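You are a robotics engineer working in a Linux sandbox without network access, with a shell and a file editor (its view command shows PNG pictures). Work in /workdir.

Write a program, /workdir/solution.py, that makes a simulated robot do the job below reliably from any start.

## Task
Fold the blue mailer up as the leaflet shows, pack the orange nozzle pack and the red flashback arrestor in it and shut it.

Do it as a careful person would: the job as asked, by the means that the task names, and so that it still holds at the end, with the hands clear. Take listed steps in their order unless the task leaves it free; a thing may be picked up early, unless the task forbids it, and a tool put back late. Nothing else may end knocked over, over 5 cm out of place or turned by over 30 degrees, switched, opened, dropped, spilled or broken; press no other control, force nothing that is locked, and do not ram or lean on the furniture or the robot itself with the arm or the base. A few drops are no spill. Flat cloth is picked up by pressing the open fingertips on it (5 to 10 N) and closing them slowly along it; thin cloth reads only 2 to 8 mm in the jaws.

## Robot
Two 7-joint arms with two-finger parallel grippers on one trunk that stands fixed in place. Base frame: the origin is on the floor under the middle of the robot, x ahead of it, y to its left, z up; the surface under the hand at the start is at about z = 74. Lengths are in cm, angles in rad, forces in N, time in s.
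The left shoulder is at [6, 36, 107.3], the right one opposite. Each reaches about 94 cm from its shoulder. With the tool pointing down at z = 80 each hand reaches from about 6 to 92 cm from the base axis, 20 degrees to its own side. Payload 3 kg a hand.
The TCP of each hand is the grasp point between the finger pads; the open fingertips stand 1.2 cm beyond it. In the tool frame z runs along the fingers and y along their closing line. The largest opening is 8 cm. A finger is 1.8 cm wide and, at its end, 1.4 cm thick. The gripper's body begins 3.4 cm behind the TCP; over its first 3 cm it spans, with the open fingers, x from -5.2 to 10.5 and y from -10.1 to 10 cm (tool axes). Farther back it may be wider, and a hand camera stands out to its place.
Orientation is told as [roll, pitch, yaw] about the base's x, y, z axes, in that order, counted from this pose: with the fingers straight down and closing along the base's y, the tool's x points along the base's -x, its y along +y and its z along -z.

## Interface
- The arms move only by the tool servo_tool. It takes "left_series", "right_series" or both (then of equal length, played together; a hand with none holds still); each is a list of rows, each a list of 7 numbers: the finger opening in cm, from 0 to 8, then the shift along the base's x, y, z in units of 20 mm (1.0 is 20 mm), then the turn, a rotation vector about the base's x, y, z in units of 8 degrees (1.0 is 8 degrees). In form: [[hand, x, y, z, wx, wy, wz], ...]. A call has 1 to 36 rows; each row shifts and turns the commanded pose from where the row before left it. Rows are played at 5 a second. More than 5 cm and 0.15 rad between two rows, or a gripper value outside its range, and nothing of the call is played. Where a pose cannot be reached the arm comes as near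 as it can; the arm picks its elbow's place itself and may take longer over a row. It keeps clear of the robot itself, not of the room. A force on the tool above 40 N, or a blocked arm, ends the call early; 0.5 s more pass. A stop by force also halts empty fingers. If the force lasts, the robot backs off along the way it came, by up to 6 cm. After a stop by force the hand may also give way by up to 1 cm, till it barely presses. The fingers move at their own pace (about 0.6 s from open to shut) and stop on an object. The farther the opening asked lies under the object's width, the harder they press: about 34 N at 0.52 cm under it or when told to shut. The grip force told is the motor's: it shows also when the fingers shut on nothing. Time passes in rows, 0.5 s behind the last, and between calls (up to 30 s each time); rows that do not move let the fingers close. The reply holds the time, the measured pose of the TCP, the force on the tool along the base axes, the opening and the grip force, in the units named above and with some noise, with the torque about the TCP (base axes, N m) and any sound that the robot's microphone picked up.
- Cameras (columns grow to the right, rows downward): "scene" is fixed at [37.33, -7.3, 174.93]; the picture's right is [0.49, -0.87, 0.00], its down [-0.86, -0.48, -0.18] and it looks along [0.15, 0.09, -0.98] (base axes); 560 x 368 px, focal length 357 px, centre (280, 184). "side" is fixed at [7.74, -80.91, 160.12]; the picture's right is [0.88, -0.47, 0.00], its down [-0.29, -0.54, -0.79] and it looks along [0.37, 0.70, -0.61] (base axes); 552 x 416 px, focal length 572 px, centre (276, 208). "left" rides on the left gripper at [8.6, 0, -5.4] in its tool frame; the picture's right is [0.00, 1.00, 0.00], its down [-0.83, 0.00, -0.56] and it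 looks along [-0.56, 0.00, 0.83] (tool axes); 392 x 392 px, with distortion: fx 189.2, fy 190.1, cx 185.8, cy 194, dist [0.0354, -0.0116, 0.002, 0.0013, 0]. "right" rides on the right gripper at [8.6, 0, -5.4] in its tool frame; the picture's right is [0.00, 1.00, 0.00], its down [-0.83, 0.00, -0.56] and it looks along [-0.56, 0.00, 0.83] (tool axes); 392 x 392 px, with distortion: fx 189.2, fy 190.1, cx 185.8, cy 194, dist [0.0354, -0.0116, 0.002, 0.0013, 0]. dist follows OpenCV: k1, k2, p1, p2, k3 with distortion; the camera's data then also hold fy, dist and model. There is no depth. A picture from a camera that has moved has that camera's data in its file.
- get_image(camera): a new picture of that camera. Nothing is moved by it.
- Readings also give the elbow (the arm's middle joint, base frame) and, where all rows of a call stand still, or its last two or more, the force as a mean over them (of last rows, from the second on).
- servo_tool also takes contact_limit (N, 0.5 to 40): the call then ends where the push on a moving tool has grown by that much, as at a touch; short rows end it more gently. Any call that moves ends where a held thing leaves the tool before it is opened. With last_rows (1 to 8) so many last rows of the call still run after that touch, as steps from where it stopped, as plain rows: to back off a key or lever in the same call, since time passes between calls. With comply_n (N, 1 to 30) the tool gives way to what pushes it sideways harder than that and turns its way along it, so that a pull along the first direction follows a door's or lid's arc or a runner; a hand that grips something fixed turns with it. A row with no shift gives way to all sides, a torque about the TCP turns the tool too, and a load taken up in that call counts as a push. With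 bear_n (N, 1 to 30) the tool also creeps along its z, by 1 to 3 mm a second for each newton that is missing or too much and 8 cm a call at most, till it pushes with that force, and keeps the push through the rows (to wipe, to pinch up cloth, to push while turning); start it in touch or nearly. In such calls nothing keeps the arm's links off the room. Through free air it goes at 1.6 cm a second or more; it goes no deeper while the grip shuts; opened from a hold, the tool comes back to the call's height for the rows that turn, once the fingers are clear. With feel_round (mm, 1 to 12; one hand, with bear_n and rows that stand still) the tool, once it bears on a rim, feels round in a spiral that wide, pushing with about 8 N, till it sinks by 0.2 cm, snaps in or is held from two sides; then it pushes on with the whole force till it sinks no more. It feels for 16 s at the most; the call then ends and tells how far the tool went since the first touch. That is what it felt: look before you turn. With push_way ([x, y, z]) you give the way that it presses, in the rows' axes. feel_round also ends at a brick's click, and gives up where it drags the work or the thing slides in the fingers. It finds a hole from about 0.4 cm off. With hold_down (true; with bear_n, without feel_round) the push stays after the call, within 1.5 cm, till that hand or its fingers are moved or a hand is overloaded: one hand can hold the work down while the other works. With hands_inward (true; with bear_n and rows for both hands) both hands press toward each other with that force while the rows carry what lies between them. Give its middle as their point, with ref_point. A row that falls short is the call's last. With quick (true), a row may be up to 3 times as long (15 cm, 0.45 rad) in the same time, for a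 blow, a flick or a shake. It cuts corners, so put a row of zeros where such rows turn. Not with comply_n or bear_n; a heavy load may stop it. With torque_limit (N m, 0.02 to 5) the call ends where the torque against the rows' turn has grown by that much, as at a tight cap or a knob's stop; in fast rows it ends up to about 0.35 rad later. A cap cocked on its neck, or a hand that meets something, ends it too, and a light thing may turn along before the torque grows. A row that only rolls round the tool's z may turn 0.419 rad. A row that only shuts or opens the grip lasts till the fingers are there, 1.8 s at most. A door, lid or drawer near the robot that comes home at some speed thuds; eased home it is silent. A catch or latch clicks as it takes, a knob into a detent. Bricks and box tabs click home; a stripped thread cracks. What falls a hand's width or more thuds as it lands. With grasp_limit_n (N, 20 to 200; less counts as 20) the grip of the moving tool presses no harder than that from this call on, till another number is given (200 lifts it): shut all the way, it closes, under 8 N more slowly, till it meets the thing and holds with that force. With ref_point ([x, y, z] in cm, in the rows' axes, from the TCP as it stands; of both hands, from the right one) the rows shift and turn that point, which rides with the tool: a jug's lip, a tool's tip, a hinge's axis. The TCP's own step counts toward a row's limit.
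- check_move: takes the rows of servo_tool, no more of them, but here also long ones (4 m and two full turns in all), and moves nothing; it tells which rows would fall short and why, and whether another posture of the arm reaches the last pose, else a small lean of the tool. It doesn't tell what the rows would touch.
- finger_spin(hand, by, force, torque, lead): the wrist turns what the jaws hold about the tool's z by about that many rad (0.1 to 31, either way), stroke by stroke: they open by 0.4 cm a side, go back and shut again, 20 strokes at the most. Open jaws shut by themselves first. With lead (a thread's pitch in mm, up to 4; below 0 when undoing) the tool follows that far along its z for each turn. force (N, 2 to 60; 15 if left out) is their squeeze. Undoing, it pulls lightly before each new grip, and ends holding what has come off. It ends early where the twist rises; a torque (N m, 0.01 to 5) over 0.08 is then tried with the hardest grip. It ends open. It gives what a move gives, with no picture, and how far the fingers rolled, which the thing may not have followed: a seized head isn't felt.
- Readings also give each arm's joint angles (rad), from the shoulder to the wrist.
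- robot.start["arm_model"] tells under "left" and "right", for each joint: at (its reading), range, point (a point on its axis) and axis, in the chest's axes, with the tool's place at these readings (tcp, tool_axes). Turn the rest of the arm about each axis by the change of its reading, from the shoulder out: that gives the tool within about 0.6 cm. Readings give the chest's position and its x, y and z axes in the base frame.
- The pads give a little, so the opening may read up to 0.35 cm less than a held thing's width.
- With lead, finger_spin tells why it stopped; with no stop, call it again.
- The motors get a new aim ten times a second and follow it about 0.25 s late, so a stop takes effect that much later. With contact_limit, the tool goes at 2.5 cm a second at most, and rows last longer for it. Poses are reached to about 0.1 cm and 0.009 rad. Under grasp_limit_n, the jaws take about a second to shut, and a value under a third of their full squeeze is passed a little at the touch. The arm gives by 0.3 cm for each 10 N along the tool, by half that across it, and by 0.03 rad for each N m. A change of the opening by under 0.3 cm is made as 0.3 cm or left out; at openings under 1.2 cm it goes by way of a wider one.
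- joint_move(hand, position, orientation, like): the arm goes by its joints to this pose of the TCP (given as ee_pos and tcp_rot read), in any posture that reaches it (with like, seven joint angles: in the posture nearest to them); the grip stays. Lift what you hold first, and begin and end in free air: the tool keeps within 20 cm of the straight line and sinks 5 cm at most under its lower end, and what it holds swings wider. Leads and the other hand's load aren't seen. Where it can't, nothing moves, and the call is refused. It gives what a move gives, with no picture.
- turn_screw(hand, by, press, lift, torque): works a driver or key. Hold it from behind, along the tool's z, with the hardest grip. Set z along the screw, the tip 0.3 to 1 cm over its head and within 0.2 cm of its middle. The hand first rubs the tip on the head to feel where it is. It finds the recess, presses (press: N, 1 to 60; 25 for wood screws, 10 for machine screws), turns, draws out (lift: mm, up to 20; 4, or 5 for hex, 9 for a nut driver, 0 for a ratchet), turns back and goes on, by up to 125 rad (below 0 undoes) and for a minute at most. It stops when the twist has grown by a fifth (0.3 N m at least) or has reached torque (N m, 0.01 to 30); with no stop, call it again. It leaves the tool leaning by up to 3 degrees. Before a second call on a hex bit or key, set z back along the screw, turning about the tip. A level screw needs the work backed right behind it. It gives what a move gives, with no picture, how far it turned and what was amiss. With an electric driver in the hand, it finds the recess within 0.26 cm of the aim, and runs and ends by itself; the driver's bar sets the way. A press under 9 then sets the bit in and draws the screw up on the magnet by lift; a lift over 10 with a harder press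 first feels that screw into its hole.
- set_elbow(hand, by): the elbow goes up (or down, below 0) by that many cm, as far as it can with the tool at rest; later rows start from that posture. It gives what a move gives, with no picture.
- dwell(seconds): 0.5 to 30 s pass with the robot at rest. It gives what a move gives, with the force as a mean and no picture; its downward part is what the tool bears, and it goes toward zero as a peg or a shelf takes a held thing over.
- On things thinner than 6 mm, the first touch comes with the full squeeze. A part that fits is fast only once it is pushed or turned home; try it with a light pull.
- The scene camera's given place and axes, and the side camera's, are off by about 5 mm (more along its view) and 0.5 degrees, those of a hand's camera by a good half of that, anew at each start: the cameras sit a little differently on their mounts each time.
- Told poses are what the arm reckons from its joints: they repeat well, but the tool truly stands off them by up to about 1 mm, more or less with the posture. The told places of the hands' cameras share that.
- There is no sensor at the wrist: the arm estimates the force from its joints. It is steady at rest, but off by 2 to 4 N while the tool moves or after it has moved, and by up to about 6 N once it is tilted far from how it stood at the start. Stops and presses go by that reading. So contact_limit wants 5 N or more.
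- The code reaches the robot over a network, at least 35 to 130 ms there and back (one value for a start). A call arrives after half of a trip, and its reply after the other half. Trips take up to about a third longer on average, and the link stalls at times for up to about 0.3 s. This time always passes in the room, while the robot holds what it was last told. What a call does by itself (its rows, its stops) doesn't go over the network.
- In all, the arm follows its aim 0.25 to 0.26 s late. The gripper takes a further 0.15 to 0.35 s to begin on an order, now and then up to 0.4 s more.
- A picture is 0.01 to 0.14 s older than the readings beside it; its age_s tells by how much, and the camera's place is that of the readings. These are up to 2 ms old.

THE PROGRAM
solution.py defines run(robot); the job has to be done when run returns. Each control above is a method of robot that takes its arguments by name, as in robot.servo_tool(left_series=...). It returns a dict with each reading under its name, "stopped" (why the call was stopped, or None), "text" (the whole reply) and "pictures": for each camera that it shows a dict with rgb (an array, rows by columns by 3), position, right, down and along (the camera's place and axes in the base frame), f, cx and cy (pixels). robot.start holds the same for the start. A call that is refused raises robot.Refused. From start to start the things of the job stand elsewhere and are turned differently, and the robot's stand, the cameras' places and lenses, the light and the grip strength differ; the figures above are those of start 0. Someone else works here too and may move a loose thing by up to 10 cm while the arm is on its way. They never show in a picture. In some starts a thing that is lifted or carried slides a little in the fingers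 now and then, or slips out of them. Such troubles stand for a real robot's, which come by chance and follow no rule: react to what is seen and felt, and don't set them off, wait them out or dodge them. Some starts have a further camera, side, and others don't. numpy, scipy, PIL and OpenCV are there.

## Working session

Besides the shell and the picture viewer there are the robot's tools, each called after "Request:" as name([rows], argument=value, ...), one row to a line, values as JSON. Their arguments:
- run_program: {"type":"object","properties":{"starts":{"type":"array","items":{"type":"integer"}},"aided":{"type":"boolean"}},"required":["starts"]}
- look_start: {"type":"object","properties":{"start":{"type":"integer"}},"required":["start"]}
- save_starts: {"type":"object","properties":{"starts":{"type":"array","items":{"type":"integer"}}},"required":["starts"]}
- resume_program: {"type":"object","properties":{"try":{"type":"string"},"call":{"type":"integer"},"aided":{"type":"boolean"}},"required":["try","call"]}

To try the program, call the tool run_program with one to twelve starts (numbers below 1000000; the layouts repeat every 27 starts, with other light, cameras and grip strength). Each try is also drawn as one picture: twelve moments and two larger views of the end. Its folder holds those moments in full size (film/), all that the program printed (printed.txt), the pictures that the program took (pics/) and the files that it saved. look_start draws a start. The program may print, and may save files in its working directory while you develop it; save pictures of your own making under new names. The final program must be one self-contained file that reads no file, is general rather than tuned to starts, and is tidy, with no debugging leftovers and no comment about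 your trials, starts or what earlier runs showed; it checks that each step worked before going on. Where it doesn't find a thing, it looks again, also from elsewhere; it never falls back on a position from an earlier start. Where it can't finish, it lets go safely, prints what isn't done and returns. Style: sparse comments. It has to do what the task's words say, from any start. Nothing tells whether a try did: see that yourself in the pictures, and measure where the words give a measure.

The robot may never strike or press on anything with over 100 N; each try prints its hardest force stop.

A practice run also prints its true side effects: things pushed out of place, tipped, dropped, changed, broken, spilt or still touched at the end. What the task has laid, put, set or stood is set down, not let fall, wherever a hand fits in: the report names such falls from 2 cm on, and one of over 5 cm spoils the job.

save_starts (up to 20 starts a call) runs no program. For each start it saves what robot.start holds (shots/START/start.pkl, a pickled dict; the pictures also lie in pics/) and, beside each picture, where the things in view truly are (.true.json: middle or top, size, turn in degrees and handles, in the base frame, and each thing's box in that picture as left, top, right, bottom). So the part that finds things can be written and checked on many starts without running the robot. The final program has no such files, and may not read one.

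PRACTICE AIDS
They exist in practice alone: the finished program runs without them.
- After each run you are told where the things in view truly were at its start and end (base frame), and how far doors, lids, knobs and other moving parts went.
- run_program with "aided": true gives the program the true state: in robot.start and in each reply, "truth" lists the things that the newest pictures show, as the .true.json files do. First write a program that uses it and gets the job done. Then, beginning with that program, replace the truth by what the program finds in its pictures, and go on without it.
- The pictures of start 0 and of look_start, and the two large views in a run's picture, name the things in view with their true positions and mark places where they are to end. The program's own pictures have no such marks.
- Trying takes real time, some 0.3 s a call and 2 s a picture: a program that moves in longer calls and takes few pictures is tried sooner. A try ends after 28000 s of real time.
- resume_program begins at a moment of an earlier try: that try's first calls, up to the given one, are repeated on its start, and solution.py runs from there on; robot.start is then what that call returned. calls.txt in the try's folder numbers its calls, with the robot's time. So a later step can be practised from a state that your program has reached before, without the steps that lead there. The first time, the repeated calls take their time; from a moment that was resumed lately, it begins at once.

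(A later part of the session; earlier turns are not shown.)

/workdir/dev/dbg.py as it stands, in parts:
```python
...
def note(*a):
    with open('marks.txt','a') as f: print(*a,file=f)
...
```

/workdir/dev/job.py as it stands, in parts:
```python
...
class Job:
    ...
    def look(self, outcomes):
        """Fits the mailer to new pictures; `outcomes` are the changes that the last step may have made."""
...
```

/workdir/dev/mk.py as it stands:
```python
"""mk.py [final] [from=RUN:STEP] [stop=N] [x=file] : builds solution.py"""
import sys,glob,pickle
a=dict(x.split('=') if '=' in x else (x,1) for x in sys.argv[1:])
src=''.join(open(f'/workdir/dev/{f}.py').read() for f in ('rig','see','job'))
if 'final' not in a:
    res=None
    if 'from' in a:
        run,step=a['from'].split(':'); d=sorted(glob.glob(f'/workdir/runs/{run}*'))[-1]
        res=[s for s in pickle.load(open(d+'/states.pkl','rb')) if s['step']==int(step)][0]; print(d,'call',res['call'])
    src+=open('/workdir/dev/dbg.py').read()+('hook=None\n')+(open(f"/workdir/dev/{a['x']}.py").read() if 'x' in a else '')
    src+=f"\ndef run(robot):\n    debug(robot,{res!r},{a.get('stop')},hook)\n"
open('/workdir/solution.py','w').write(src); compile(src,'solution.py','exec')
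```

View /workdir/runs/074_start1002/film.png

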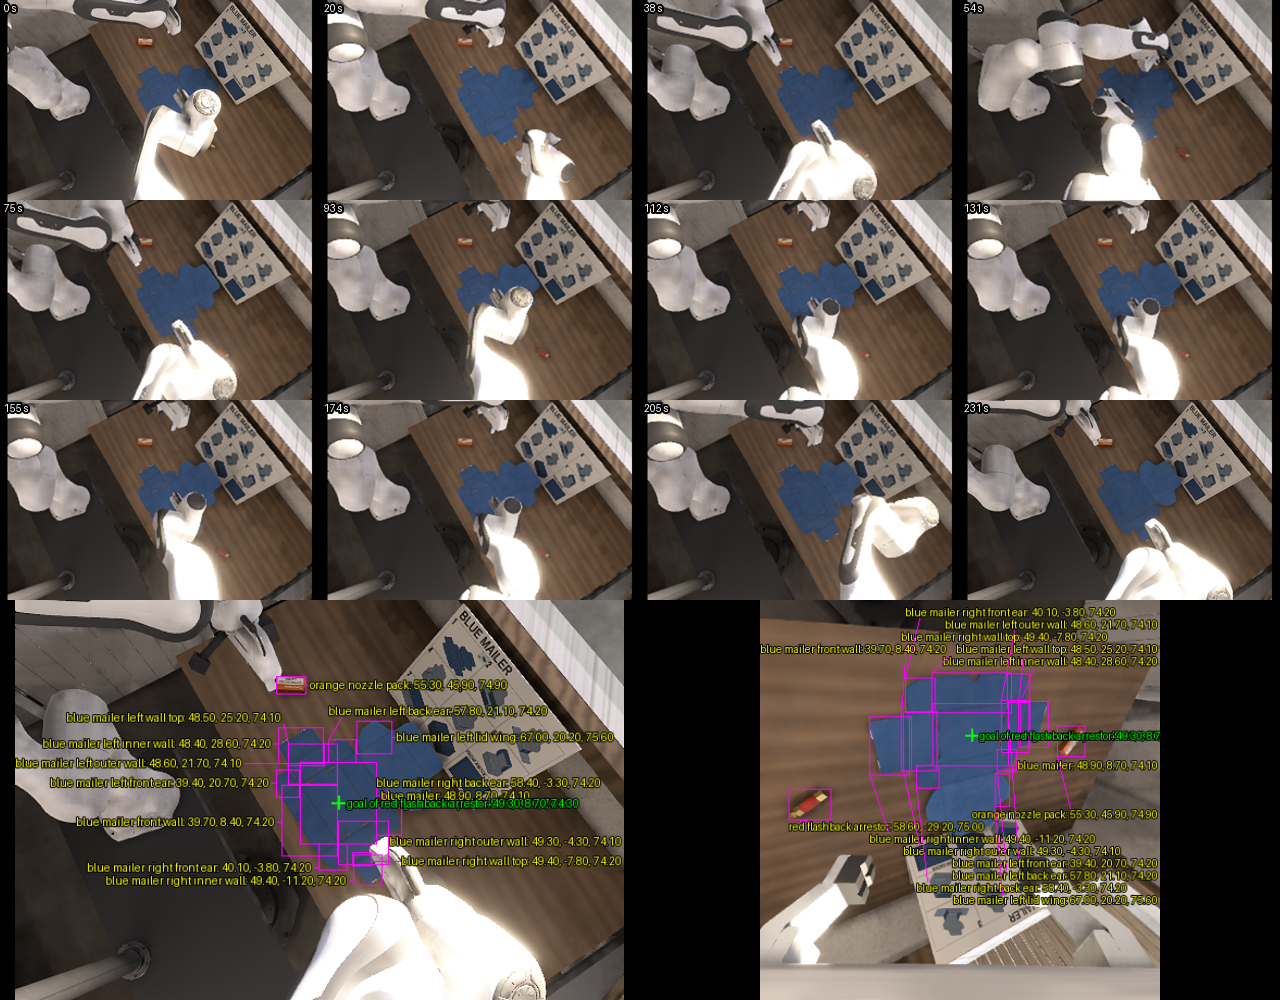

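```bash
cd /workdir; cp solution.py dev/final_074.py; python3 dev/mk.py stop=2; cat dev/sum.sh dev/s2.sh dev/lg.py
```

```text
#!/bin/bash
for d in /workdir/runs/$1*; do echo "#### ${d##*/}"; awk '/^== end/{print; next} /^==/{st=$2; n=0; next} /^   look/{n++; if(n>1) print "step",st,"look",n,$0; if($3<0.62) print "LOW",st,$0} /TROUBLE|REFUSED|NOTE|square_up/{ if($0!~/click, click/ && $0!~/slide_away.*changed by as much/) print "step",st,$0}' $d/marks.txt | cut -c1-165 | head -${2:-14}; done
#!/bin/bash
for d in /workdir/runs/$1*; do echo "#### ${d##*/}"; awk -v a="^== $2 " '$0~a{p=1} p' $d/marks.txt | grep -E "$3" | sed 's/stopped in row/STOP/; s/the force on the tool //; s/(the readings.*stop)//; s/; the commanded pose is now the measured one//; s/; the commanded.*line//' | cut -c1-150 | head -${4:-25}; done
"""lg.py RUN a b [keys]: per-call poses in the true box frame"""
import sys,glob,pickle,numpy as np
np.set_printoptions(precision=2,suppress=True,linewidth=220)
log=pickle.load(open(sorted(glob.glob(f'/workdir/runs/{sys.argv[1]}*/log.pkl'))[-1],'rb')); keys=sys.argv[4].split(',') if len(sys.argv)>4 else []
for e in log:
    if int(sys.argv[2])<=e['n']<=int(sys.argv[3]):
        R,t=e['floor']; t=np.r_[t[:2],74]
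        print(e['n'],e['tag'],' '.join('%s%s g%.2f F%s'%(h[0],R.T@(e['pose'][h][0]-t),e['g'][h],np.round(e['F'][h]).astype(int)) for h in('left','right')),{k:e['ang'].get(k) for k in keys} if keys else '',*([e['q'][h] for h in('left','right')] if len(sys.argv)>5 else []))
```

Request:
run_program(starts=[1002,1010], aided=true)

```text
start 1002: the program ran to its end; ended at 173 s after 79 calls; force stops 0; side effects: none; picture: runs/075_start1002/film.png
truly, at the start (base frame, cm): blue mailer middle [47.5, 8.0, 74.1], turned -90.0 degrees; orange nozzle pack middle [55.3, 45.9, 74.9], turned 146.0 degrees; blue mailer inside top [47.9, 8.0, 74.3], turned -90.0 degrees; red flashback arrestor middle [54.7, -21.5, 75.0], turned -62.0 degrees; blue mailer right outer wall middle [47.5, -5.0, 74.1], turned to 0.0 degrees (shut 90.0, open 0.0); blue mailer right wall top middle [47.5, -8.5, 74.1], turned to 0.0 degrees (shut 90.0, open 0.0); blue mailer right inner wall middle [47.5, -11.9, 74.1], turned to 0.0 degrees (shut 90.0, open 0.0); blue mailer right back ear middle [56.7, -4.2, 74.1], turned to 0.0 degrees (shut 90.0, open 0.0); blue mailer right front ear middle [38.3, -4.2, 74.1], turned to -0.0 degrees (shut 90.0, open 0.0); blue mailer back wall middle [56.8, 8.0, 74.1], turned to -0.0 degrees (shut 90.0, open 0.0); blue mailer front wall middle [38.2, 8.0, 74.1], turned to 0.0 degrees (shut 90.0, open 0.0); blue mailer right lid wing middle [66.0, -3.0, 74.1], turned to 0.0 degrees (shut 90.0, open 0.0); blue mailer lid middle [65.9, 8.0, 74.1], turned to -0.0 degrees (shut 90.0, open 0.0); blue mailer left inner wall middle [47.5, 27.9, 74.1], turned to 0.0 degrees (shut 90.0, open 0.0); blue mailer left back ear middle [56.7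, 20.3, 74.1], turned to 0.0 degrees (shut 90.0, open 0.0); blue mailer left wall top middle [47.5, 24.5, 74.1], turned to 0.0 degrees (shut 90.0, open 0.0)
truly, at the end (base frame, cm): blue mailer middle [48.0, 8.0, 74.1], turned -88.0 degrees; orange nozzle pack middle [55.3, 45.9, 74.9], turned 146.0 degrees; blue mailer inside top [48.4, 8.0, 74.3], turned -88.0 degrees; red flashback arrestor middle [54.7, -26.2, 75.0], turned -62.0 degrees; blue mailer left lid wing middle [56.9, 19.4, 85.6], turned to -1.4 degrees (shut 90.0, open 0.0); blue mailer right lid wing middle [57.7, -2.7, 85.6], turned to -0.0 degrees (shut 90.0, open 0.0); blue mailer right front ear middle [39.7, -4.6, 75.6], turned to 0.1 degrees (shut 90.0, open 0.0); blue mailer left front ear middle [38.7, 19.8, 75.6], turned to 0.0 degrees (shut 90.0, open 0.0); blue mailer left inner wall middle [47.1, 27.9, 74.3], turned to 0.0 degrees (shut 90.0, open 0.0); blue mailer left wall top middle [47.3, 24.4, 74.2], turned to 0.0 degrees (shut 90.0, open 0.0); blue mailer right inner wall middle [48.8, -11.9, 74.3], turned to -0.0 degrees (shut 90.0, open 0.0); blue mailer right wall top middle [48.7, -8.5, 74.2], turned to -0.0 degrees (shut 90.0, open 0.0); blue mailer tuck flap middle [61.9, 8.5, 93.0], turned to -0.0 degrees (shut 90.0, open 0.0); blue mailer left outer wall middle [47.4, 21.0, 74.2], turned to 0.6 degrees (shut 90.0, open 0.0); blue mailer right outer wall middle [48.5, -5.0, 74.2], turned to 0.7 degrees (shut 90.0, open 0.0); blue mailer left back ear middle [55.5, 19.7, 77.2], turned to -44.7 degrees (shut 90.0, open 0.0)
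truly, parts that move: blue mailer right outer wall turns from 90 (shut) to 0 (open) degrees: 0 at the start, 0 to 0.9 on the way, 0.7 at the end; blue mailer right wall top turns from 90 (shut) to 0 (open) degrees: 0 at the start, 0 to 0 on the way, -0 at the end; blue mailer right inner wall turns from 90 (shut) to 0 (open) degrees: 0 at the start, 0 to 0 on the way, -0 at the end; blue mailer right back ear turns from 90 (shut) to 0 (open) degrees: 0 at the start, -78.9 to 0 on the way, -44.7 at the end; blue mailer right front ear turns from 90 (shut) to 0 (open) degrees: -0 at the start, -0 to 0.1 on the way, 0.1 at the end; blue mailer back wall turns from 90 (shut) to 0 (open) degrees: -0 at the start, -0 to 161.3 on the way, 90.8 at the end; blue mailer front wall turns from 90 (shut) to 0 (open) degrees: 0 at the start, 0 to 59.1 on the way, 29.5 at the end; blue mailer right lid wing turns from 90 (shut) to 0 (open) degrees: 0 at the start, 0 to 0 on the way, -0 at the end

start 1010: the program ran to its end; ended at 380 s after 197 calls; force stops 5, the hardest at 40 N; side effects: none; picture: runs/075_start1010/film.png
truly, at the start (base frame, cm): blue mailer middle [52.5, 8.0, 74.1], turned -90.0 degrees; orange nozzle pack middle [59.2, 41.4, 74.9], turned 6.0 degrees; blue mailer inside top [52.9, 8.0, 74.3], turned -90.0 degrees; red flashback arrestor middle [62.7, -22.8, 75.0], turned -110.0 degrees; blue mailer right inner wall middle [52.5, -11.9, 74.1], turned to 0.0 degrees (shut 90.0, open 0.0); blue mailer right wall top middle [52.5, -8.5, 74.1], turned to 0.0 degrees (shut 90.0, open 0.0); blue mailer right outer wall middle [52.5, -5.0, 74.1], turned to 0.0 degrees (shut 90.0, open 0.0); blue mailer right back ear middle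 [61.7, -4.2, 74.1], turned to 0.0 degrees (shut 90.0, open 0.0); blue mailer left inner wall middle [52.5, 27.9, 74.1], turned to 0.0 degrees (shut 90.0, open 0.0); blue mailer left wall top middle [52.5, 24.5, 74.1], turned to 0.0 degrees (shut 90.0, open 0.0); blue mailer left front ear middle [43.3, 20.2, 74.1], turned to -0.0 degrees (shut 90.0, open 0.0); blue mailer left outer wall middle [52.5, 21.0, 74.1], turned to 0.0 degrees (shut 90.0, open 0.0); blue mailer right front ear middle [43.3, -4.2, 74.1], turned to -0.0 degrees (shut 90.0, open 0.0); blue mailer right lid wing middle [71.0, -3.0, 74.1], turned to 0.0 degrees (shut 90.0, open 0.0); blue mailer left back ear middle [61.7, 20.2, 74.1], turned to 0.0 degrees (shut 90.0, open 0.0); blue mailer back wall middle [61.8, 8.0, 74.1], turned to -0.0 degrees (shut 90.0, open 0.0)
truly, at the end (base frame, cm): blue mailer middle [50.1, 8.3, 74.2], turned -87.0 degrees; orange nozzle pack middle [59.2, 41.4, 74.9], turned 6.0 degrees; blue mailer inside top [50.5, 8.3, 74.3], turned -87.0 degrees; red flashback arrestor middle [62.7, -26.4, 75.0], turned -110.0 degrees; blue mailer left inner wall middle [49.2, 28.2, 74.2], turned to -0.0 degrees (shut 90.0, open 0.0); blue mailer right inner wall middle [51.1, -11.6, 74.2], turned to -0.0 degrees (shut 90.0, open 0.0); blue mailer left wall top middle [49.4, 24.8, 74.2], turned to 0.0 degrees (shut 90.0, open 0.0); blue mailer right wall top middle [50.9, -8.2, 74.2], turned to 0.3 degrees (shut 90.0, open 0.0); blue mailer right front ear middle [41.6, -4.4, 74.2], turned to 0.0 degrees (shut 90.0, open 0.0); blue mailer left outer wall middle [49.5, 21.3, 74.2], turned to 0.0 degrees (shut 90.0, open 0.0); blue mailer left front ear middle [40.4, 20.1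, 74.2], turned to 0.0 degrees (shut 90.0, open 0.0); blue mailer right outer wall middle [50.8, -4.7, 74.2], turned to 0.0 degrees (shut 90.0, open 0.0); blue mailer left back ear middle [58.7, 21.0, 74.2], turned to 0.0 degrees (shut 90.0, open 0.0); blue mailer right back ear middle [59.9, -3.5, 74.2], turned to 0.0 degrees (shut 90.0, open 0.0); blue mailer front wall middle [40.9, 7.9, 74.2], turned to 0.4 degrees (shut 90.0, open 0.0)
truly, parts that move: blue mailer right inner wall turns from 90 (shut) to 0 (open) degrees: 0 at the start, 0 to 0 on the way, -0 at the end; blue mailer right wall top turns from 90 (shut) to 0 (open) degrees: 0 at the start, -0.1 to 0.3 on the way, 0.3 at the end; blue mailer right outer wall turns from 90 (shut) to 0 (open) degrees: 0 at the start, 0 to 0.2 on the way, 0 at the end; blue mailer right back ear turns from 90 (shut) to 0 (open) degrees: 0 at the start, 0 to 0 on the way, 0 at the end; blue mailer left inner wall turns from 90 (shut) to 0 (open) degrees: 0 at the start, 0 to 0 on the way, -0 at the end; blue mailer left wall top turns from 90 (shut) to 0 (open) degrees: 0 at the start, 0 to 0 on the way, 0 at the end; blue mailer left front ear turns from 90 (shut) to 0 (open) degrees: -0 at the start, -0 to -0 on the way, 0 at the end; blue mailer left outer wall turns from 90 (shut) to 0 (open) degrees: 0 at the start, 0 to 0 on the way, 0 at the end
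Stopped: could not lift the lid off the table. Not done: lift the lid off the table; fold the back wall up; fold the front wall up; fold the left ears in; fold the right ears in; fold and lock the left side; fold and lock the right side; pack the nozzle pack; pack the flashback arrestor; fold the wings and the tuck flap; lower the lid; shut the lid.
```

```bash
cd /workdir; cut -c1-220 runs/075_start1010/marks.txt; echo; cut -c1-220 runs/075_start1002/marks.txt
```

```text
[0] start @52.5,8.0,-0.1 y0 ora[ 6.7 33.4  0.8] y6 t0 red[ 10.2 -30.8   0.9] y-110 t0
   survey:572 share 0.57 n2 0.6s x-0.19 y-0.28 yaw+0.20 
   survey:577 share 0.59 n4 0.7s x-0.09 y-0.35 yaw+0.15 
   survey {1: array([ 0.11, -0.13, -0.98, -0.26,  0.13, -0.41]), -1: array([-0.04, -0.07,  0.13, -0.03,  0.3 ,  0.05])} x-0.19 y-0.15 yaw+0.22
== 0 lift the lid off the table call 6 clock 6 real 7
   close flashback arrestor [ 10.24 -30.27  66.55] true [ 10.27 -30.69] 70
[13] slide:1002 NOTE stopped in row 12 (right hand): the force on the tool changed by as much as was asked; the commanded pose now lies on the row's li
[15] slide:1005 red[ 10.2 -34.4   0.8] y-110 t0
   close flashback arrestor [ 10.27 -33.99  68.03] true [ 10.25 -34.29] 70
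   has_moved:604 share 0.79 n1 0.2s x-0.08 y-0.22 yaw+0.20 
   look:596 share 0.88 n2 0.8s x-0.11 y-0.15 yaw+0.32 B-0(-0) Lid-0(-0)
   has_moved:604 share 0.78 n1 0.2s x-0.07 y-0.20 yaw+0.32 
   look:596 share 0.89 n2 0.8s x-0.10 y-0.12 yaw-0.01 B-0(-0) Lid0(0)
   has_moved:604 share 0.79 n1 0.2s x-0.01 y-0.17 yaw-0.02 
[62] prime_back_wall:734 NOTE stopped in row 8 (right hand): the force on the tool passed its limit at 40 N (the readings are from after the stop); the commande @51.9,8.1,0.0 y1
   look:596 share 0.89 n2 0.9s x-0.16 y-0.20 yaw+0.66 B0(0) Lid-0(0)
   has_moved:604 share 0.80 n1 0.2s x-0.09 y-0.28 yaw+0.68 
[81] prime_back_wall:734 NOTE stopped in row 8 (right hand): the force on the tool passed its limit at 40 N (the readings are from after the stop); the commande @51.5,8.1,-0.1 y2
   look:596 share 0.89 n2 0.8s x-0.19 y-0.18 yaw+0.16 B0(0) Lid-0(-0)
   has_moved:604 share 0.79 n1 0.2s x-0.11 y-0.26 yaw+0.20 
   look:596 share 0.88 n2 0.8s x-0.17 y-0.19 yaw+0.66 B0(-0) Lid-0(0)
   has_moved:604 share 0.80 n1 0.2s x-0.10 y-0.27 yaw+0.67 
[117] prime_back_wall:734 NOTE stopped in row 8 (right hand): the force on the tool passed its limit at 40 N (the readings are from after the stop); the commande @51.0,8.2,-0.1 y3
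   look:596 share 0.89 n2 0.8s x-0.15 y-0.18 yaw-0.09 B-0(0) Lid-0(0)
   has_moved:604 share 0.80 n1 0.2s x-0.12 y-0.27 yaw-0.10 
[136] prime_back_wall:734 NOTE stopped in row 8 (right hand): the force on the tool passed its limit at 40 N (the readings are from after the stop); the commande @50.7,8.2,-0.1 y3
   look:596 share 0.88 n2 0.8s x-0.10 y-0.11 yaw+0.19 B-0(0) Lid0(0)
   has_moved:604 share 0.80 n1 0.2s x-0.02 y-0.23 yaw+0.19 
[155] prime_back_wall:734 NOTE stopped in row 8 (right hand): the force on the tool passed its limit at 40 N (the readings are from after the stop); the commande @50.3,8.2,0.0 y4
   look:596 share 0.89 n2 0.8s x-0.17 y-0.13 yaw+0.69 B0(0) Lid-0(-0)
   has_moved:604 share 0.91 n1 0.2s x-0.13 y-0.22 yaw+0.64 
[170] square_up:700 @50.4,8.2,-0.1 y2
   look:596 share 0.89 n2 0.5s x-0.11 y-0.13 yaw+0.22 B0(0) Lid0(0)
   has_moved:604 share 0.80 n1 0.2s x-0.07 y-0.21 yaw+0.22 
[185] prime_back_wall:734 @50.1,8.3,-0.1 y3
   look:596 share 0.89 n2 0.9s x-0.07 y-0.16 yaw-0.06 B-0(0) Lid0(-0)
TROUBLE - could not lift the lid off the table
== end call 197 clock 380 real 548 F=0 B=0 Lid=-0 T=0 lFe=0 lBe=0 lO=0 lT=0 lI=-0 lW=1 rFe=0 rBe=0 rO=0 rT=0 rI=-0 rW=1

[0] start @47.5,8.0,-0.1 y0 ora[ 7.8 37.9  0.8] y146 t0 red[  7.2 -29.5   0.9] y-62 t0
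   survey:572 share 0.77 n2 0.6s x+0.22 y+0.04 yaw-0.48 
   survey:577 share 0.73 n4 0.7s x+0.16 y+0.04 yaw-0.36 
   survey {1: array([-0.17, -0.05, -0.25,  0.12, -0.2 ,  0.43]), -1: array([ 0.11, -0.11, -0.21, -0.08,  0.05, -0.31])} x-0.01 y+0.03 yaw-0.15
== 0 lift the lid off the table call 6 clock 6 real 7
   close flashback arrestor [  6.93 -29.15 -56.7 ] true [  7.29 -29.51] -62
[13] slide:1002 NOTE stopped in row 13 (right hand): the force on the tool changed by as much as was asked; the commanded pose now lies on the row's li
[15] slide:1005 red[  7.2 -34.2   0.8] y-62 t0
   close flashback arrestor [  6.98 -33.93 -60.92] true [  7.3  -34.21] -62
   has_moved:604 share 0.77 n1 0.2s x-0.06 y+0.03 yaw-0.15 
[29] prime_back_wall:735 Lid=10 @47.2,8.1,-0.1 y1
   look:596 share 0.90 n2 0.8s x-0.05 y-0.03 yaw-0.23 B0(-0) Lid10(10)
   has_moved:604 share 0.76 n1 0.2s x-0.05 y-0.00 yaw-0.20 
[46] prime_back_wall:735 B=36 Lid=47 lW=7
[47] prime_back_wall:736 B=10 lW=1
   look:596 share 0.81 n2 0.8s x-0.03 y+0.05 yaw+0.06 B10(10) Lid28(56)
== 1 fold the back wall up call 51 clock 100 real 98
[52] park:544 Lid=18
   has_moved:604 share 0.72 n1 0.2s x-0.07 y+0.09 yaw+0.09 
[60] scoop_lid:762 B=42 Lid=40 lW=12 @47.2,8.2,0.2 y1 t2
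[61] pinch:665 g0.48/8.00 B=58 Lid=19 lW=6 @47.1,8.2,-0.1 y1
[62] back_wall:774 B=136 Lid=-41 lW=-1
[63] back_wall:778 B=161 Lid=-66 lBe=-78 rBe=-78
[65] back_wall:781 B=88 Lid=-30 lBe=-45 rBe=-45
[69] tilt:787 F=59 Lid=-66 @44.2,8.1,5.3 y2 t59
[71] tilt:787 F=30 Lid=-39 @46.5,8.2,3.0 y2 t30
[73] tilt:787 B=92 Lid=-34 @47.9,8.0,0.0 y2
   look:596 share 0.91 n2 2.0s x-0.05 y-0.01 yaw+0.17 B91(91) Lid58(58) F29(30) lBe-48(-45)
== end call 79 clock 172 real 224 F=30 B=91 Lid=-33 T=-0 lFe=0 lBe=-45 lO=1 lT=0 lI=0 lW=-1 rFe=0 rBe=-45 rO=1 rT=-0 rI=-0 rW=-0
```

```bash
cd /workdir; python3 dev/lg.py 075_start1010 19 66 Lid,lW | cut -c1-200; echo; python3 dev/lg.py 075_start1002 19 50 Lid,lW | cut -c1-200
cat > dev/x_look.py <<'E'
def hook(job):
    r=job.rig.reading
    note({k:r[k] for k in r if k.startswith(('left_','right_'))})
    job.loose=['back','lid']; job.look([{'lid':10}])
E
python3 dev/mk.py from=075_start1002:0 stop=1 x=x_look
```

```text
19 park:544 l[ 5.47 21.82 26.99] g8.01 F[ 0 -2  1] r[  5.38 -22.32  26.64] g8.01 F[-2 -1  0] {'Lid': -0.0, 'lW': 0.0}
20 park:546 l[ 5.47 21.83 26.99] g8.01 F[ 0 -1  1] r[  5.5  -22.15  27.02] g8.01 F[-1 -1 -1] {'Lid': -0.0, 'lW': 0.0}
21 hold_down:641 l[ 5.48 21.84 26.99] g8.01 F[ 1 -1  0] r[-4.04 -0.13  2.26] g8.01 F[ 1 -1  3] {'Lid': -0.0, 'lW': 0.0}
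23 hold_down:645 l[ 5.46 21.83 27.04] g8.01 F[ 1 -1  0] r[-4.05 -0.16  1.74] g7.99 F[-2 -2 15] {'Lid': -0.0, 'lW': 0.0}
24 prime_back_wall:730 l[25.3  10.95  4.65] g0.00 F[-1 -2 -1] r[-4.03 -0.15  1.74] g7.99 F[-2 -1 15] {'Lid': -0.0, 'lW': 0.0}
25 prime_back_wall:732 l[25.   10.88  2.21] g0.00 F[-1 -3  0] r[-4.03 -0.15  1.74] g7.99 F[-2 -2 15] {'Lid': -0.0, 'lW': 0.0}
26 prime_back_wall:732 l[24.96 10.98  1.76] g0.00 F[-1 -3  0] r[-4.03 -0.15  1.74] g7.99 F[-2 -2 15] {'Lid': -0.0, 'lW': 0.0}
27 prime_back_wall:732 l[24.88 10.88  1.68] g0.00 F[ 0 -2  0] r[-4.03 -0.14  1.74] g7.99 F[-2 -2 15] {'Lid': -0.0, 'lW': 0.0}
28 prime_back_wall:734 l[23.55 10.93  1.64] g0.00 F[ 2 -3  3] r[-4.04 -0.14  1.74] g7.99 F[-2 -1 14] {'Lid': -0.0, 'lW': -0.0}
29 prime_back_wall:735 l[13.42 10.9  15.55] g0.00 F[ 0 -3  0] r[-4.04 -0.13  1.74] g7.99 F[-2 -1 15] {'Lid': -0.0, 'lW': -0.0}
30 prime_back_wall:736 l[22.5  19.92 15.02] g0.00 F[-1 -3  0] r[-4.03 -0.12  1.74] g7.99 F[-2 -1 15] {'Lid': -0.0, 'lW': -0.0}
31 lift_off:649 l[22.55 19.95 14.99] g0.00 F[-1 -4  0] r[-3.98 -0.22 13.11] g8.01 F[1 0 1] {'Lid': -0.0, 'lW': -0.0}
32 views_from:560 l[-6.54 19.97 28.89] g7.96 F[ 0 -2  0] r[ -6.52 -20.28  29.02] g8.01 F[-2  0  1] {'Lid': -0.0, 'lW': -0.0}
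35 park:544 l[ 5.6  21.91 26.87] g7.96 F[ 0 -1  0] r[  5.43 -22.28  26.97] g8.01 F[1 0 1] {'Lid': -0.0, 'lW': -0.0}
36 park:546 l[ 5.5  21.83 26.99] g7.96 F[0 0 0] r[  5.44 -22.28  26.99] g8.01 F[1 0 2] {'Lid': -0.0, 'lW': -0.0}
37 park:546 l[ 5.5  21.85 26.99] g7.96 F[-1 -2  0] r[  5.47 -22.12  27.  ] g8.01 F[0 0 0] {'Lid': -0.0, 'lW': -0.0}
38 hold_down:641 l[ 5.49 21.85 27.01] g7.96 F[ 0 -1  2] r[-3.92 -0.17  2.3 ] g8.01 F[0 1 3] {'Lid': -0.0, 'lW': -0.0}
40 hold_down:645 l[ 5.47 21.84 27.03] g7.96 F[ 1 -1  0] r[-3.89 -0.17  1.73] g8.01 F[-1 -2 17] {'Lid': -0.0, 'lW': -0.0}
41 prime_back_wall:730 l[25.39 10.95  4.6 ] g0.00 F[ 1 -1  0] r[-3.88 -0.15  1.73] g8.01 F[-1 -2 17] {'Lid': 0.0, 'lW': 0.0}
42 prime_back_wall:732 l[24.99 10.95  2.25] g0.00 F[-1 -2  0] r[-3.88 -0.15  1.73] g8.01 F[-1 -2 17] {'Lid': 0.0, 'lW': 0.0}
43 prime_back_wall:732 l[25.05 11.    1.73] g0.00 F[-1 -2  0] r[-3.88 -0.15  1.73] g8.01 F[-1 -2 17] {'Lid': 0.0, 'lW': 0.0}
44 prime_back_wall:732 l[24.95 10.89  1.68] g0.00 F[-2 -2  0] r[-3.88 -0.15  1.73] g8.01 F[-1 -2 17] {'Lid': 0.0, 'lW': 0.0}
45 prime_back_wall:734 l[24.27 10.8   1.58] g0.00 F[ 9  1 -1] r[-3.82 -0.12  1.73] g8.01 F[-4 -2 17] {'Lid': 0.2, 'lW': 0.1}
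46 prime_back_wall:735 l[13.87 10.56 15.54] g0.00 F[ 0 -2  0] r[-3.82 -0.1   1.73] g8.01 F[-2 -1 16] {'Lid': 0.3, 'lW': 0.7}
47 prime_back_wall:736 l[23.2  19.54 14.92] g0.00 F[ 0 -2  0] r[-3.81 -0.09  1.73] g8.01 F[-3 -2 17] {'Lid': 0.3, 'lW': 0.7}
48 lift_off:649 l[23.21 19.58 14.9 ] g0.00 F[ 0 -2 -1] r[-3.67 -0.27 13.18] g8.01 F[1 1 2] {'Lid': 0.3, 'lW': 0.7}
49 views_from:560 l[-5.91 19.94 28.82] g7.99 F[ 1 -2  0] r[ -6.64 -20.16  28.94] g8.01 F[-2  1  1] {'Lid': 0.3, 'lW': 0.7}
52 park:544 l[ 6.16 21.82 26.93] g7.99 F[ 0 -2  2] r[  5.36 -22.25  26.97] g8.01 F[-1  0  1] {'Lid': 0.3, 'lW': 0.7}
53 park:546 l[ 6.1  21.75 27.  ] g7.99 F[ 1 -2  0] r[  5.39 -22.3   26.91] g8.01 F[0 0 1] {'Lid': 0.3, 'lW': 0.7}
54 park:546 l[ 6.09 21.75 26.99] g7.99 F[ 1 -2  0] r[  5.32 -22.21  27.03] g8.01 F[0 0 1] {'Lid': 0.3, 'lW': 0.7}
55 hold_down:641 l[ 6.06 21.78 27.01] g7.99 F[0 0 1] r[-4.   -0.16  2.23] g8.01 F[1 1 2] {'Lid': 0.3, 'lW': 0.7}
57 hold_down:645 l[ 5.96 21.78 27.02] g7.99 F[0 0 1] r[-4.05 -0.09  1.75] g8.01 F[ 0 -4 17] {'Lid': 0.3, 'lW': 0.7}
58 prime_back_wall:730 l[25.14 10.79  4.46] g0.00 F[-1 -2  0] r[-4.04 -0.18  1.75] g8.01 F[-1 -4 18] {'Lid': 0.3, 'lW': 0.7}
59 prime_back_wall:732 l[24.87 10.84  2.07] g0.00 F[ 0 -2  0] r[-4.04 -0.17  1.75] g8.01 F[ 0 -4 16] {'Lid': 0.3, 'lW': 0.7}
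60 prime_back_wall:732 l[25.   10.79  1.79] g0.00 F[ 0 -2 -1] r[-4.04 -0.17  1.75] g8.01 F[ 0 -3 16] {'Lid': 0.3, 'lW': 0.7}
61 prime_back_wall:732 l[24.95 10.65  1.61] g0.00 F[-1 -2  0] r[-4.04 -0.17  1.75] g8.01 F[ 0 -3 16] {'Lid': 0.3, 'lW': 0.7}
62 prime_back_wall:734 l[24.43 11.14  1.68] g0.00 F[ 0 -2 -1] r[-3.62 -0.06  1.76] g7.99 F[2 0 4] {'Lid': 0.2, 'lW': 0.4}
63 prime_back_wall:734 l[24.43 11.15  1.69] g0.00 F[ 0 -2 -1] r[-3.6  -0.05  1.73] g8.01 F[-1 -3 16] {'Lid': 0.2, 'lW': 0.4}
64 prime_back_wall:734 l[24.15 11.01  1.6 ] g0.00 F[ 6 -1  1] r[-3.61 -0.05  1.73] g8.01 F[-1 -3 16] {'Lid': 0.1, 'lW': 0.4}
65 prime_back_wall:735 l[13.89 10.92 15.6 ] g0.00 F[ 0 -2 -1] r[-3.62 -0.03  1.73] g8.01 F[-1 -3 16] {'Lid': -0.1, 'lW': 0.9}
66 prime_back_wall:736 l[23.01 19.85 15.04] g0.00 F[-1 -2  0] r[-3.61 -0.03  1.73] g8.01 F[-1 -4 16] {'Lid': -0.1, 'lW': 0.9}

19 park:544 l[10.48 22.1  27.  ] g8.00 F[0 3 1] r[ 10.45 -21.99  26.54] g8.00 F[-1 -1 -1] {'Lid': -0.0, 'lW': 0.0}
20 park:546 l[10.47 22.08 27.01] g8.00 F[1 2 0] r[ 10.5  -21.97  27.03] g8.00 F[ 0 -1 -1] {'Lid': -0.0, 'lW': 0.0}
21 hold_down:641 l[10.47 22.08 27.01] g8.00 F[-1  2  1] r[-3.83  0.05  2.18] g8.00 F[0 0 1] {'Lid': -0.0, 'lW': 0.0}
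23 hold_down:645 l[10.44 22.07 27.03] g8.00 F[-1  2  1] r[-3.78  0.04  1.71] g8.00 F[-2 -4 12] {'Lid': -0.0, 'lW': 0.0}
24 prime_back_wall:730 l[25.5  10.99  4.48] g0.00 F[-3  0  2] r[-3.77  0.06  1.72] g8.00 F[-3 -3 13] {'Lid': 0.0, 'lW': -0.0}
25 prime_back_wall:732 l[25.19 10.97  2.08] g0.00 F[-3  1 -1] r[-3.77  0.06  1.72] g8.00 F[-2 -4 12] {'Lid': 0.0, 'lW': -0.0}
26 prime_back_wall:732 l[25.21 10.92  1.77] g0.00 F[-3  0  0] r[-3.77  0.06  1.72] g8.00 F[-2 -4 12] {'Lid': -0.0, 'lW': -0.0}
27 prime_back_wall:732 l[25.21 10.91  1.62] g0.00 F[-2  0  1] r[-3.77  0.06  1.72] g8.00 F[-2 -3 12] {'Lid': -0.0, 'lW': -0.0}
28 prime_back_wall:734 l[24.35 10.7   1.61] g0.00 F[ 8  4 -2] r[-3.76  0.05  1.73] g8.00 F[-5 -4 14] {'Lid': 0.1, 'lW': 0.4}
29 prime_back_wall:735 l[14.14 10.53 15.61] g0.00 F[-3  0 -1] r[-3.62  0.08  1.72] g8.00 F[-4 -2 12] {'Lid': 10.2, 'lW': 0.1}
30 prime_back_wall:736 l[23.44 19.47 14.98] g0.00 F[-2 -1  0] r[-3.61  0.09  1.72] g8.00 F[-3 -2 12] {'Lid': 10.2, 'lW': 0.1}
31 lift_off:649 l[23.48 19.45 14.96] g0.00 F[-1  0  0] r[-3.57 -0.01 13.17] g8.00 F[0 0 0] {'Lid': 10.2, 'lW': 0.1}
32 views_from:560 l[-5.73 20.15 28.93] g8.00 F[-2  0  1] r[ -6.46 -20.02  29.02] g8.00 F[ 0  0 -2] {'Lid': 10.2, 'lW': 0.1}
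35 park:544 l[11.18 21.88 26.94] g8.00 F[0 2 1] r[ 10.42 -22.32  27.01] g8.00 F[-2  0 -1] {'Lid': 10.2, 'lW': 0.1}
36 park:546 l[11.15 21.79 27.02] g8.00 F[-1  2 -1] r[ 10.4  -22.33  26.97] g8.00 F[-1 -2 -1] {'Lid': 10.2, 'lW': 0.1}
37 park:546 l[11.16 21.78 27.02] g8.00 F[1 3 0] r[ 10.41 -22.25  27.04] g8.00 F[ 0 -1  0] {'Lid': 10.2, 'lW': 0.1}
38 hold_down:641 l[11.18 21.8  27.  ] g8.00 F[1 2 0] r[-3.87  0.03  2.19] g8.00 F[0 1 1] {'Lid': 10.2, 'lW': 0.1}
40 hold_down:645 l[11.15 21.78 27.02] g8.00 F[1 2 0] r[-3.88  0.02  1.74] g8.00 F[-2 -4 14] {'Lid': 10.2, 'lW': 0.1}
41 prime_back_wall:730 l[25.47 10.8   6.18] g0.00 F[-3  1  0] r[-3.87  0.03  1.74] g8.00 F[-2 -3 14] {'Lid': 10.3, 'lW': 0.1}
42 prime_back_wall:732 l[25.19 10.79  3.71] g0.00 F[-5  1  2] r[-3.87  0.03  1.74] g8.00 F[-2 -3 14] {'Lid': 10.3, 'lW': 0.1}
43 prime_back_wall:732 l[25.02 10.83  3.29] g0.00 F[0 1 1] r[-3.87  0.04  1.74] g8.00 F[-2 -3 14] {'Lid': 10.3, 'lW': 0.1}
44 prime_back_wall:732 l[25.07 10.84  3.19] g0.00 F[-2  3  0] r[-3.87  0.04  1.74] g8.00 F[-2 -3 14] {'Lid': 10.3, 'lW': 0.1}
45 prime_back_wall:734 l[23.99 11.1   3.16] g0.00 F[6 2 0] r[-3.86  0.06  1.73] g8.00 F[-4 -3 14] {'Lid': 10.8, 'lW': -0.2}
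46 prime_back_wall:735 l[13.75 11.   15.55] g0.00 F[-2  3  0] r[-3.85  0.06  1.74] g8.00 F[-3 -3 14] {'Lid': 46.8, 'lW': 7.0}
47 prime_back_wall:736 l[22.99 19.92 14.95] g0.00 F[-3  0  0] r[-3.84  0.07  1.73] g8.00 F[-3 -2 13] {'Lid': 46.8, 'lW': 1.3}
48 lift_off:649 l[23.   19.93 14.93] g0.00 F[-2  1  0] r[-3.76 -0.02 13.11] g8.00 F[-1  0  0] {'Lid': 46.8, 'lW': 1.3}
49 views_from:560 l[-5.64 20.04 28.86] g7.96 F[-1  0  0] r[ -6.33 -19.87  28.92] g8.00 F[ 0 -2  0] {'Lid': 46.8, 'lW': 1.3}
/workdir/runs/075_start1002 call 6
```

Request:
resume_program(try="074_start1002", call=39, aided=true)

```text
start 1002: the program ran to its end; ended at 112 s after 22 calls; force stops 1, the hardest at 40 N; side effects: none; picture: runs/076_start1002/film.png
truly, at the start (base frame, cm): blue mailer middle [47.5, 8.0, 74.1], turned -90.0 degrees; orange nozzle pack middle [55.3, 45.9, 74.9], turned 146.0 degrees; blue mailer inside top [47.9, 8.0, 74.3], turned -90.0 degrees; red flashback arrestor middle [54.7, -21.5, 75.0], turned -62.0 degrees; blue mailer right outer wall middle [47.5, -5.0, 74.1], turned to 0.0 degrees (shut 90.0, open 0.0); blue mailer right wall top middle [47.5, -8.5, 74.1], turned to 0.0 degrees (shut 90.0, open 0.0); blue mailer right inner wall middle [47.5, -11.9, 74.1], turned to 0.0 degrees (shut 90.0, open 0.0); blue mailer right back ear middle [56.7, -4.2, 74.1], turned to 0.0 degrees (shut 90.0, open 0.0); blue mailer right front ear middle [38.3, -4.2, 74.1], turned to -0.0 degrees (shut 90.0, open 0.0); blue mailer back wall middle [56.8, 8.0, 74.1], turned to -0.0 degrees (shut 90.0, open 0.0); blue mailer front wall middle [38.2, 8.0, 74.1], turned to 0.0 degrees (shut 90.0, open 0.0); blue mailer right lid wing middle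 [66.0, -3.0, 74.1], turned to 0.0 degrees (shut 90.0, open 0.0); blue mailer lid middle [65.9, 8.0, 74.1], turned to -0.0 degrees (shut 90.0, open 0.0); blue mailer left inner wall middle [47.5, 27.9, 74.1], turned to 0.0 degrees (shut 90.0, open 0.0); blue mailer left back ear middle [56.7, 20.3, 74.1], turned to 0.0 degrees (shut 90.0, open 0.0); blue mailer left wall top middle [47.5, 24.5, 74.1], turned to 0.0 degrees (shut 90.0, open 0.0)
truly, at the end (base frame, cm): blue mailer middle [47.2, 8.2, 74.2], turned -89.0 degrees; orange nozzle pack middle [55.3, 45.9, 74.9], turned 146.0 degrees; blue mailer inside top [47.6, 8.2, 74.3], turned -89.0 degrees; red flashback arrestor middle [58.6, -29.2, 75.0], turned -62.0 degrees; blue mailer left inner wall middle [46.9, 28.1, 74.2], turned to -0.0 degrees (shut 90.0, open 0.0); blue mailer right inner wall middle [47.5, -11.8, 74.2], turned to -0.0 degrees (shut 90.0, open 0.0); blue mailer left wall top middle [46.9, 24.6, 74.2], turned to -0.0 degrees (shut 90.0, open 0.0); blue mailer right wall top middle [47.5, -8.3, 74.2], turned to -0.0 degrees (shut 90.0, open 0.0); blue mailer right front ear middle [38.2, -4.2, 74.2], turned to 0.0 degrees (shut 90.0, open 0.0); blue mailer left front ear middle [37.8, 20.3, 74.2], turned to 0.0 degrees (shut 90.0, open 0.0); blue mailer left outer wall middle [47.0, 21.2, 74.2], turned to 0.0 degrees (shut 90.0, open 0.0); blue mailer right outer wall middle [47.4, -4.8, 74.2], turned to 0.2 degrees (shut 90.0, open 0.0); blue mailer left back ear middle [56.1, 20.5, 74.6], turned to 0.0 degrees (shut 90.0, open 0.0); blue mailer right back ear middle [56.5, -3.9, 74.6], turned to 0.0 degrees (shut 90.0, open 0.0); blue mailer front wall middle [37.9, 8.0, 74.2], turned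 to 0.8 degrees (shut 90.0, open 0.0); blue mailer left lid wing middle [64.7, 19.5, 78.1], turned to 1.3 degrees (shut 90.0, open 0.0)
truly, parts that move: blue mailer right outer wall turns from 90 (shut) to 0 (open) degrees: 0 at the start, 0 to 0.2 on the way, 0.2 at the end; blue mailer right wall top turns from 90 (shut) to 0 (open) degrees: 0 at the start, 0 to 0 on the way, -0 at the end; blue mailer right inner wall turns from 90 (shut) to 0 (open) degrees: 0 at the start, 0 to 0 on the way, -0 at the end; blue mailer right back ear turns from 90 (shut) to 0 (open) degrees: 0 at the start, 0 to 0 on the way, 0 at the end; blue mailer right front ear turns from 90 (shut) to 0 (open) degrees: -0 at the start, -0 to -0 on the way, 0 at the end; blue mailer back wall turns from 90 (shut) to 0 (open) degrees: -0 at the start, -0 to 34.8 on the way, 9.3 at the end; blue mailer front wall turns from 90 (shut) to 0 (open) degrees: 0 at the start, 0 to 0.8 on the way, 0.8 at the end; blue mailer right lid wing turns from 90 (shut) to 0 (open) degrees: 0 at the start, 0 to 0 on the way, 0 at the end
```

```bash
cd /workdir; cut -c1-700 runs/076_start1002/marks.txt; python3 dev/lg.py 076_start1002 0 22 Lid,lW q | cut -c1-260
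```

```text
[0] start @47.3,8.1,0.0 y1 ora[ 8.  37.8  0.7] y146 t0 red[ 11.3 -37.3   0.8] y-62 t0
{'left_ee_pos': [41.06, 27.98, 102.9], 'left_tcp_rot': [-0.433, -0.003, 0.003], 'left_wrist_force': [-1.1, -0.4, -0.7], 'left_ft_torque': [0.03, -0.12, 0.14], 'left_grip_width': 7.98, 'left_grip_force': 0.0, 'left_joint angles': [0.497, -0.609, -0.445, 2.77, 0.234, 0.888, -0.024], 'left_elbow': [-2.81, 44.78, 137.5], 'right_ee_pos': [41.15, -12.06, 103.0], 'right_tcp_rot': [0.438, -0.003, -0.005], 'right_wrist_force': [-1.1, 0.1, -0.2], 'right_ft_torque': [0.12, -0.27, 0.03], 'right_grip_width': 8.0, 'right_grip_force': 0.2, 'right_joint angles': [0.314, -0.407, 0.183, 2.658, 0.674, 0.778, 0.031], 'right_elbow': [0.69, -36.11, 139.51]}
   look:596 share 0.90 n2 0.8s x-0.06 y-0.00 yaw-0.53 B0(0) Lid12(0)
== 0 lift the lid off the table call 5 clock 76 real 4
[6] park:544 Lid=12
   has_moved:604 share 0.76 n1 0.2s x-0.07 y+0.04 yaw-0.53 
[17] prime_back_wall:735 B=35 Lid=48 lW=6
[18] prime_back_wall:736 B=9 lW=1
   look:596 share 0.82 n2 1.0s x-0.02 y-0.04 yaw-0.19 B10(9) Lid29(58)
== end call 22 clock 112 real 48 F=1 B=9 Lid=48 T=-0 lFe=0 lBe=0 lO=0 lT=-0 lI=-0 lW=1 rFe=0 rBe=0 rO=0 rT=-0 rI=-0 rW=0
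0 start l[-5.89 19.99 28.9 ] g7.98 F[-1  0 -1] r[ -6.5  -20.05  29.  ] g8.00 F[-1  0  0] {'Lid': None, 'lW': 0.3} [ 0.5  -0.61 -0.45  2.77  0.23  0.89 -0.02] [ 0.31 -0.41  0.18  2.66  0.67  0.78  0.03]
3 views_from:560 l[-5.85 19.97 28.94] g7.98 F[-2  0  1] r[ -6.57 -20.    29.  ] g8.00 F[-1 -1  0] {'Lid': None, 'lW': 0.3} [ 0.5  -0.6  -0.45  2.76  0.24  0.9  -0.03] [ 0.32 -0.41  0.18  2.66  0.67  0.78  0.03]
6 park:544 l[11.07 21.75 26.96] g7.98 F[0 1 1] r[ 10.28 -22.12  27.07] g8.00 F[ 0 -2  0] {'Lid': 11.5, 'lW': 0.3} [ 0.55  0.15 -0.52  2.02  0.27  1.26 -0.12] [0.2  0.22 0.14 1.92 0.24 1.21 0.21]
7 park:546 l[11.06 21.76 26.97] g7.98 F[0 1 1] r[ 10.28 -22.13  27.07] g8.00 F[ 0 -2  0] {'Lid': 11.5, 'lW': 0.3} [ 0.55  0.15 -0.52  2.02  0.27  1.26 -0.12] [0.2  0.22 0.14 1.92 0.24 1.21 0.21]
8 park:546 l[11.14 21.84 26.98] g7.98 F[-1  1  2] r[ 10.33 -22.16  26.98] g8.00 F[-1 -2  0] {'Lid': 11.5, 'lW': 0.3} [ 0.55  0.16 -0.52  2.02  0.27  1.26 -0.12] [-0.04  0.24  0.39  1.92  0.17  1.2   0.25]
9 hold_down:641 l[11.12 21.85 26.99] g7.98 F[1 2 1] r[-3.97  0.03  2.3 ] g8.00 F[0 1 0] {'Lid': 11.5, 'lW': 0.3} [ 0.55  0.15 -0.52  2.02  0.27  1.26 -0.12] [ 0.76  0.62  0.08  2.11 -1.19  0.35  1.92]
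11 hold_down:645 l[11.09 21.84 27.01] g7.98 F[1 2 1] r[-3.91  0.04  1.74] g8.00 F[-1 -3 15] {'Lid': 11.5, 'lW': 0.3} [ 0.55  0.15 -0.52  2.02  0.27  1.26 -0.12] [ 0.76  0.64  0.07  2.09 -1.19  0.35  1.93]
12 prime_back_wall:730 l[25.44 10.87  6.37] g0.00 F[-3  0  1] r[-3.9   0.06  1.75] g8.00 F[-1 -3 15] {'Lid': 11.6, 'lW': 0.3} [ 0.56  0.78 -0.41  1.77  1.42  0.72  1.15] [ 0.76  0.64  0.07  2.09 -1.19  0.35  1.93]
13 prime_back_wall:732 l[25.15 10.79  3.89] g0.00 F[-2  0  1] r[-3.9   0.06  1.75] g8.00 F[ 0 -2 15] {'Lid': 11.6, 'lW': 0.3} [ 0.54  0.83 -0.39  1.75  1.46  0.71  1.11] [ 0.76  0.64  0.07  2.09 -1.19  0.35  1.93]
14 prime_back_wall:732 l[25.11 10.75  3.6 ] g0.00 F[-3  1  1] r[-3.9   0.06  1.75] g8.00 F[-1 -2 15] {'Lid': 11.6, 'lW': 0.3} [ 0.53  0.83 -0.38  1.75  1.48  0.7   1.09] [ 0.76  0.64  0.07  2.09 -1.19  0.35  1.93]
15 prime_back_wall:732 l[25.13 10.73  3.42] g0.00 F[-2  3  1] r[-3.89  0.07  1.75] g8.00 F[ 0 -2 15] {'Lid': 11.6, 'lW': 0.3} [ 0.54  0.84 -0.38  1.75  1.47  0.7   1.1 ] [ 0.76  0.64  0.07  2.09 -1.19  0.35  1.93]
16 prime_back_wall:734 l[23.97 10.86  3.44] g0.00 F[8 3 3] r[-3.91  0.05  1.73] g8.00 F[-3 -3 16] {'Lid': 12.4, 'lW': -0.0} [ 0.54  0.81 -0.37  1.8   1.5   0.68  1.05] [ 0.76  0.64  0.08  2.09 -1.2   0.35  1.93]
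17 prime_back_wall:735 l[13.79 10.77 15.57] g0.00 F[-1  2  0] r[-3.87  0.04  1.73] g8.00 F[-2 -2 16] {'Lid': 48.3, 'lW': 6.2} [ 0.7   0.31 -0.45  2.25  1.35  0.59  1.14] [ 0.76  0.64  0.08  2.09 -1.19  0.35  1.93]
18 prime_back_wall:736 l[23.07 19.73 15.05] g0.00 F[-1 -2 -2] r[-3.86  0.05  1.73] g8.00 F[-2 -2 15] {'Lid': 48.3, 'lW': 1.3} [ 0.51  0.53 -0.52  1.96  1.25  0.82  1.14] [ 0.76  0.64  0.08  2.09 -1.19  0.35  1.93]
19 lift_off:649 l[23.08 19.71 15.  ] g0.00 F[-3 -1  1] r[-3.77 -0.14 13.1 ] g8.00 F[-1  0  1] {'Lid': 48.3, 'lW': 1.3} [ 0.51  0.53 -0.51  1.96  1.25  0.82  1.14] [ 0.65  0.36  0.22  2.22 -0.9   0.47  1.64]
20 views_from:560 l[-5.79 20.07 28.92] g8.00 F[-2  0  0] r[ -6.52 -19.94  28.93] g8.00 F[ 0 -2  0] {'Lid': 48.3, 'lW': 1.3} [ 0.49 -0.61 -0.45  2.77  0.23  0.9  -0.03] [ 0.36 -0.4   0.15  2.66  0.65  0.77  0.05]
```

```bash
cd /workdir; cat > solution.py <<'E'
def run(robot):
    print(robot.start['text']); print(robot.start['stopped'])
E
```

```text
(no output)
```

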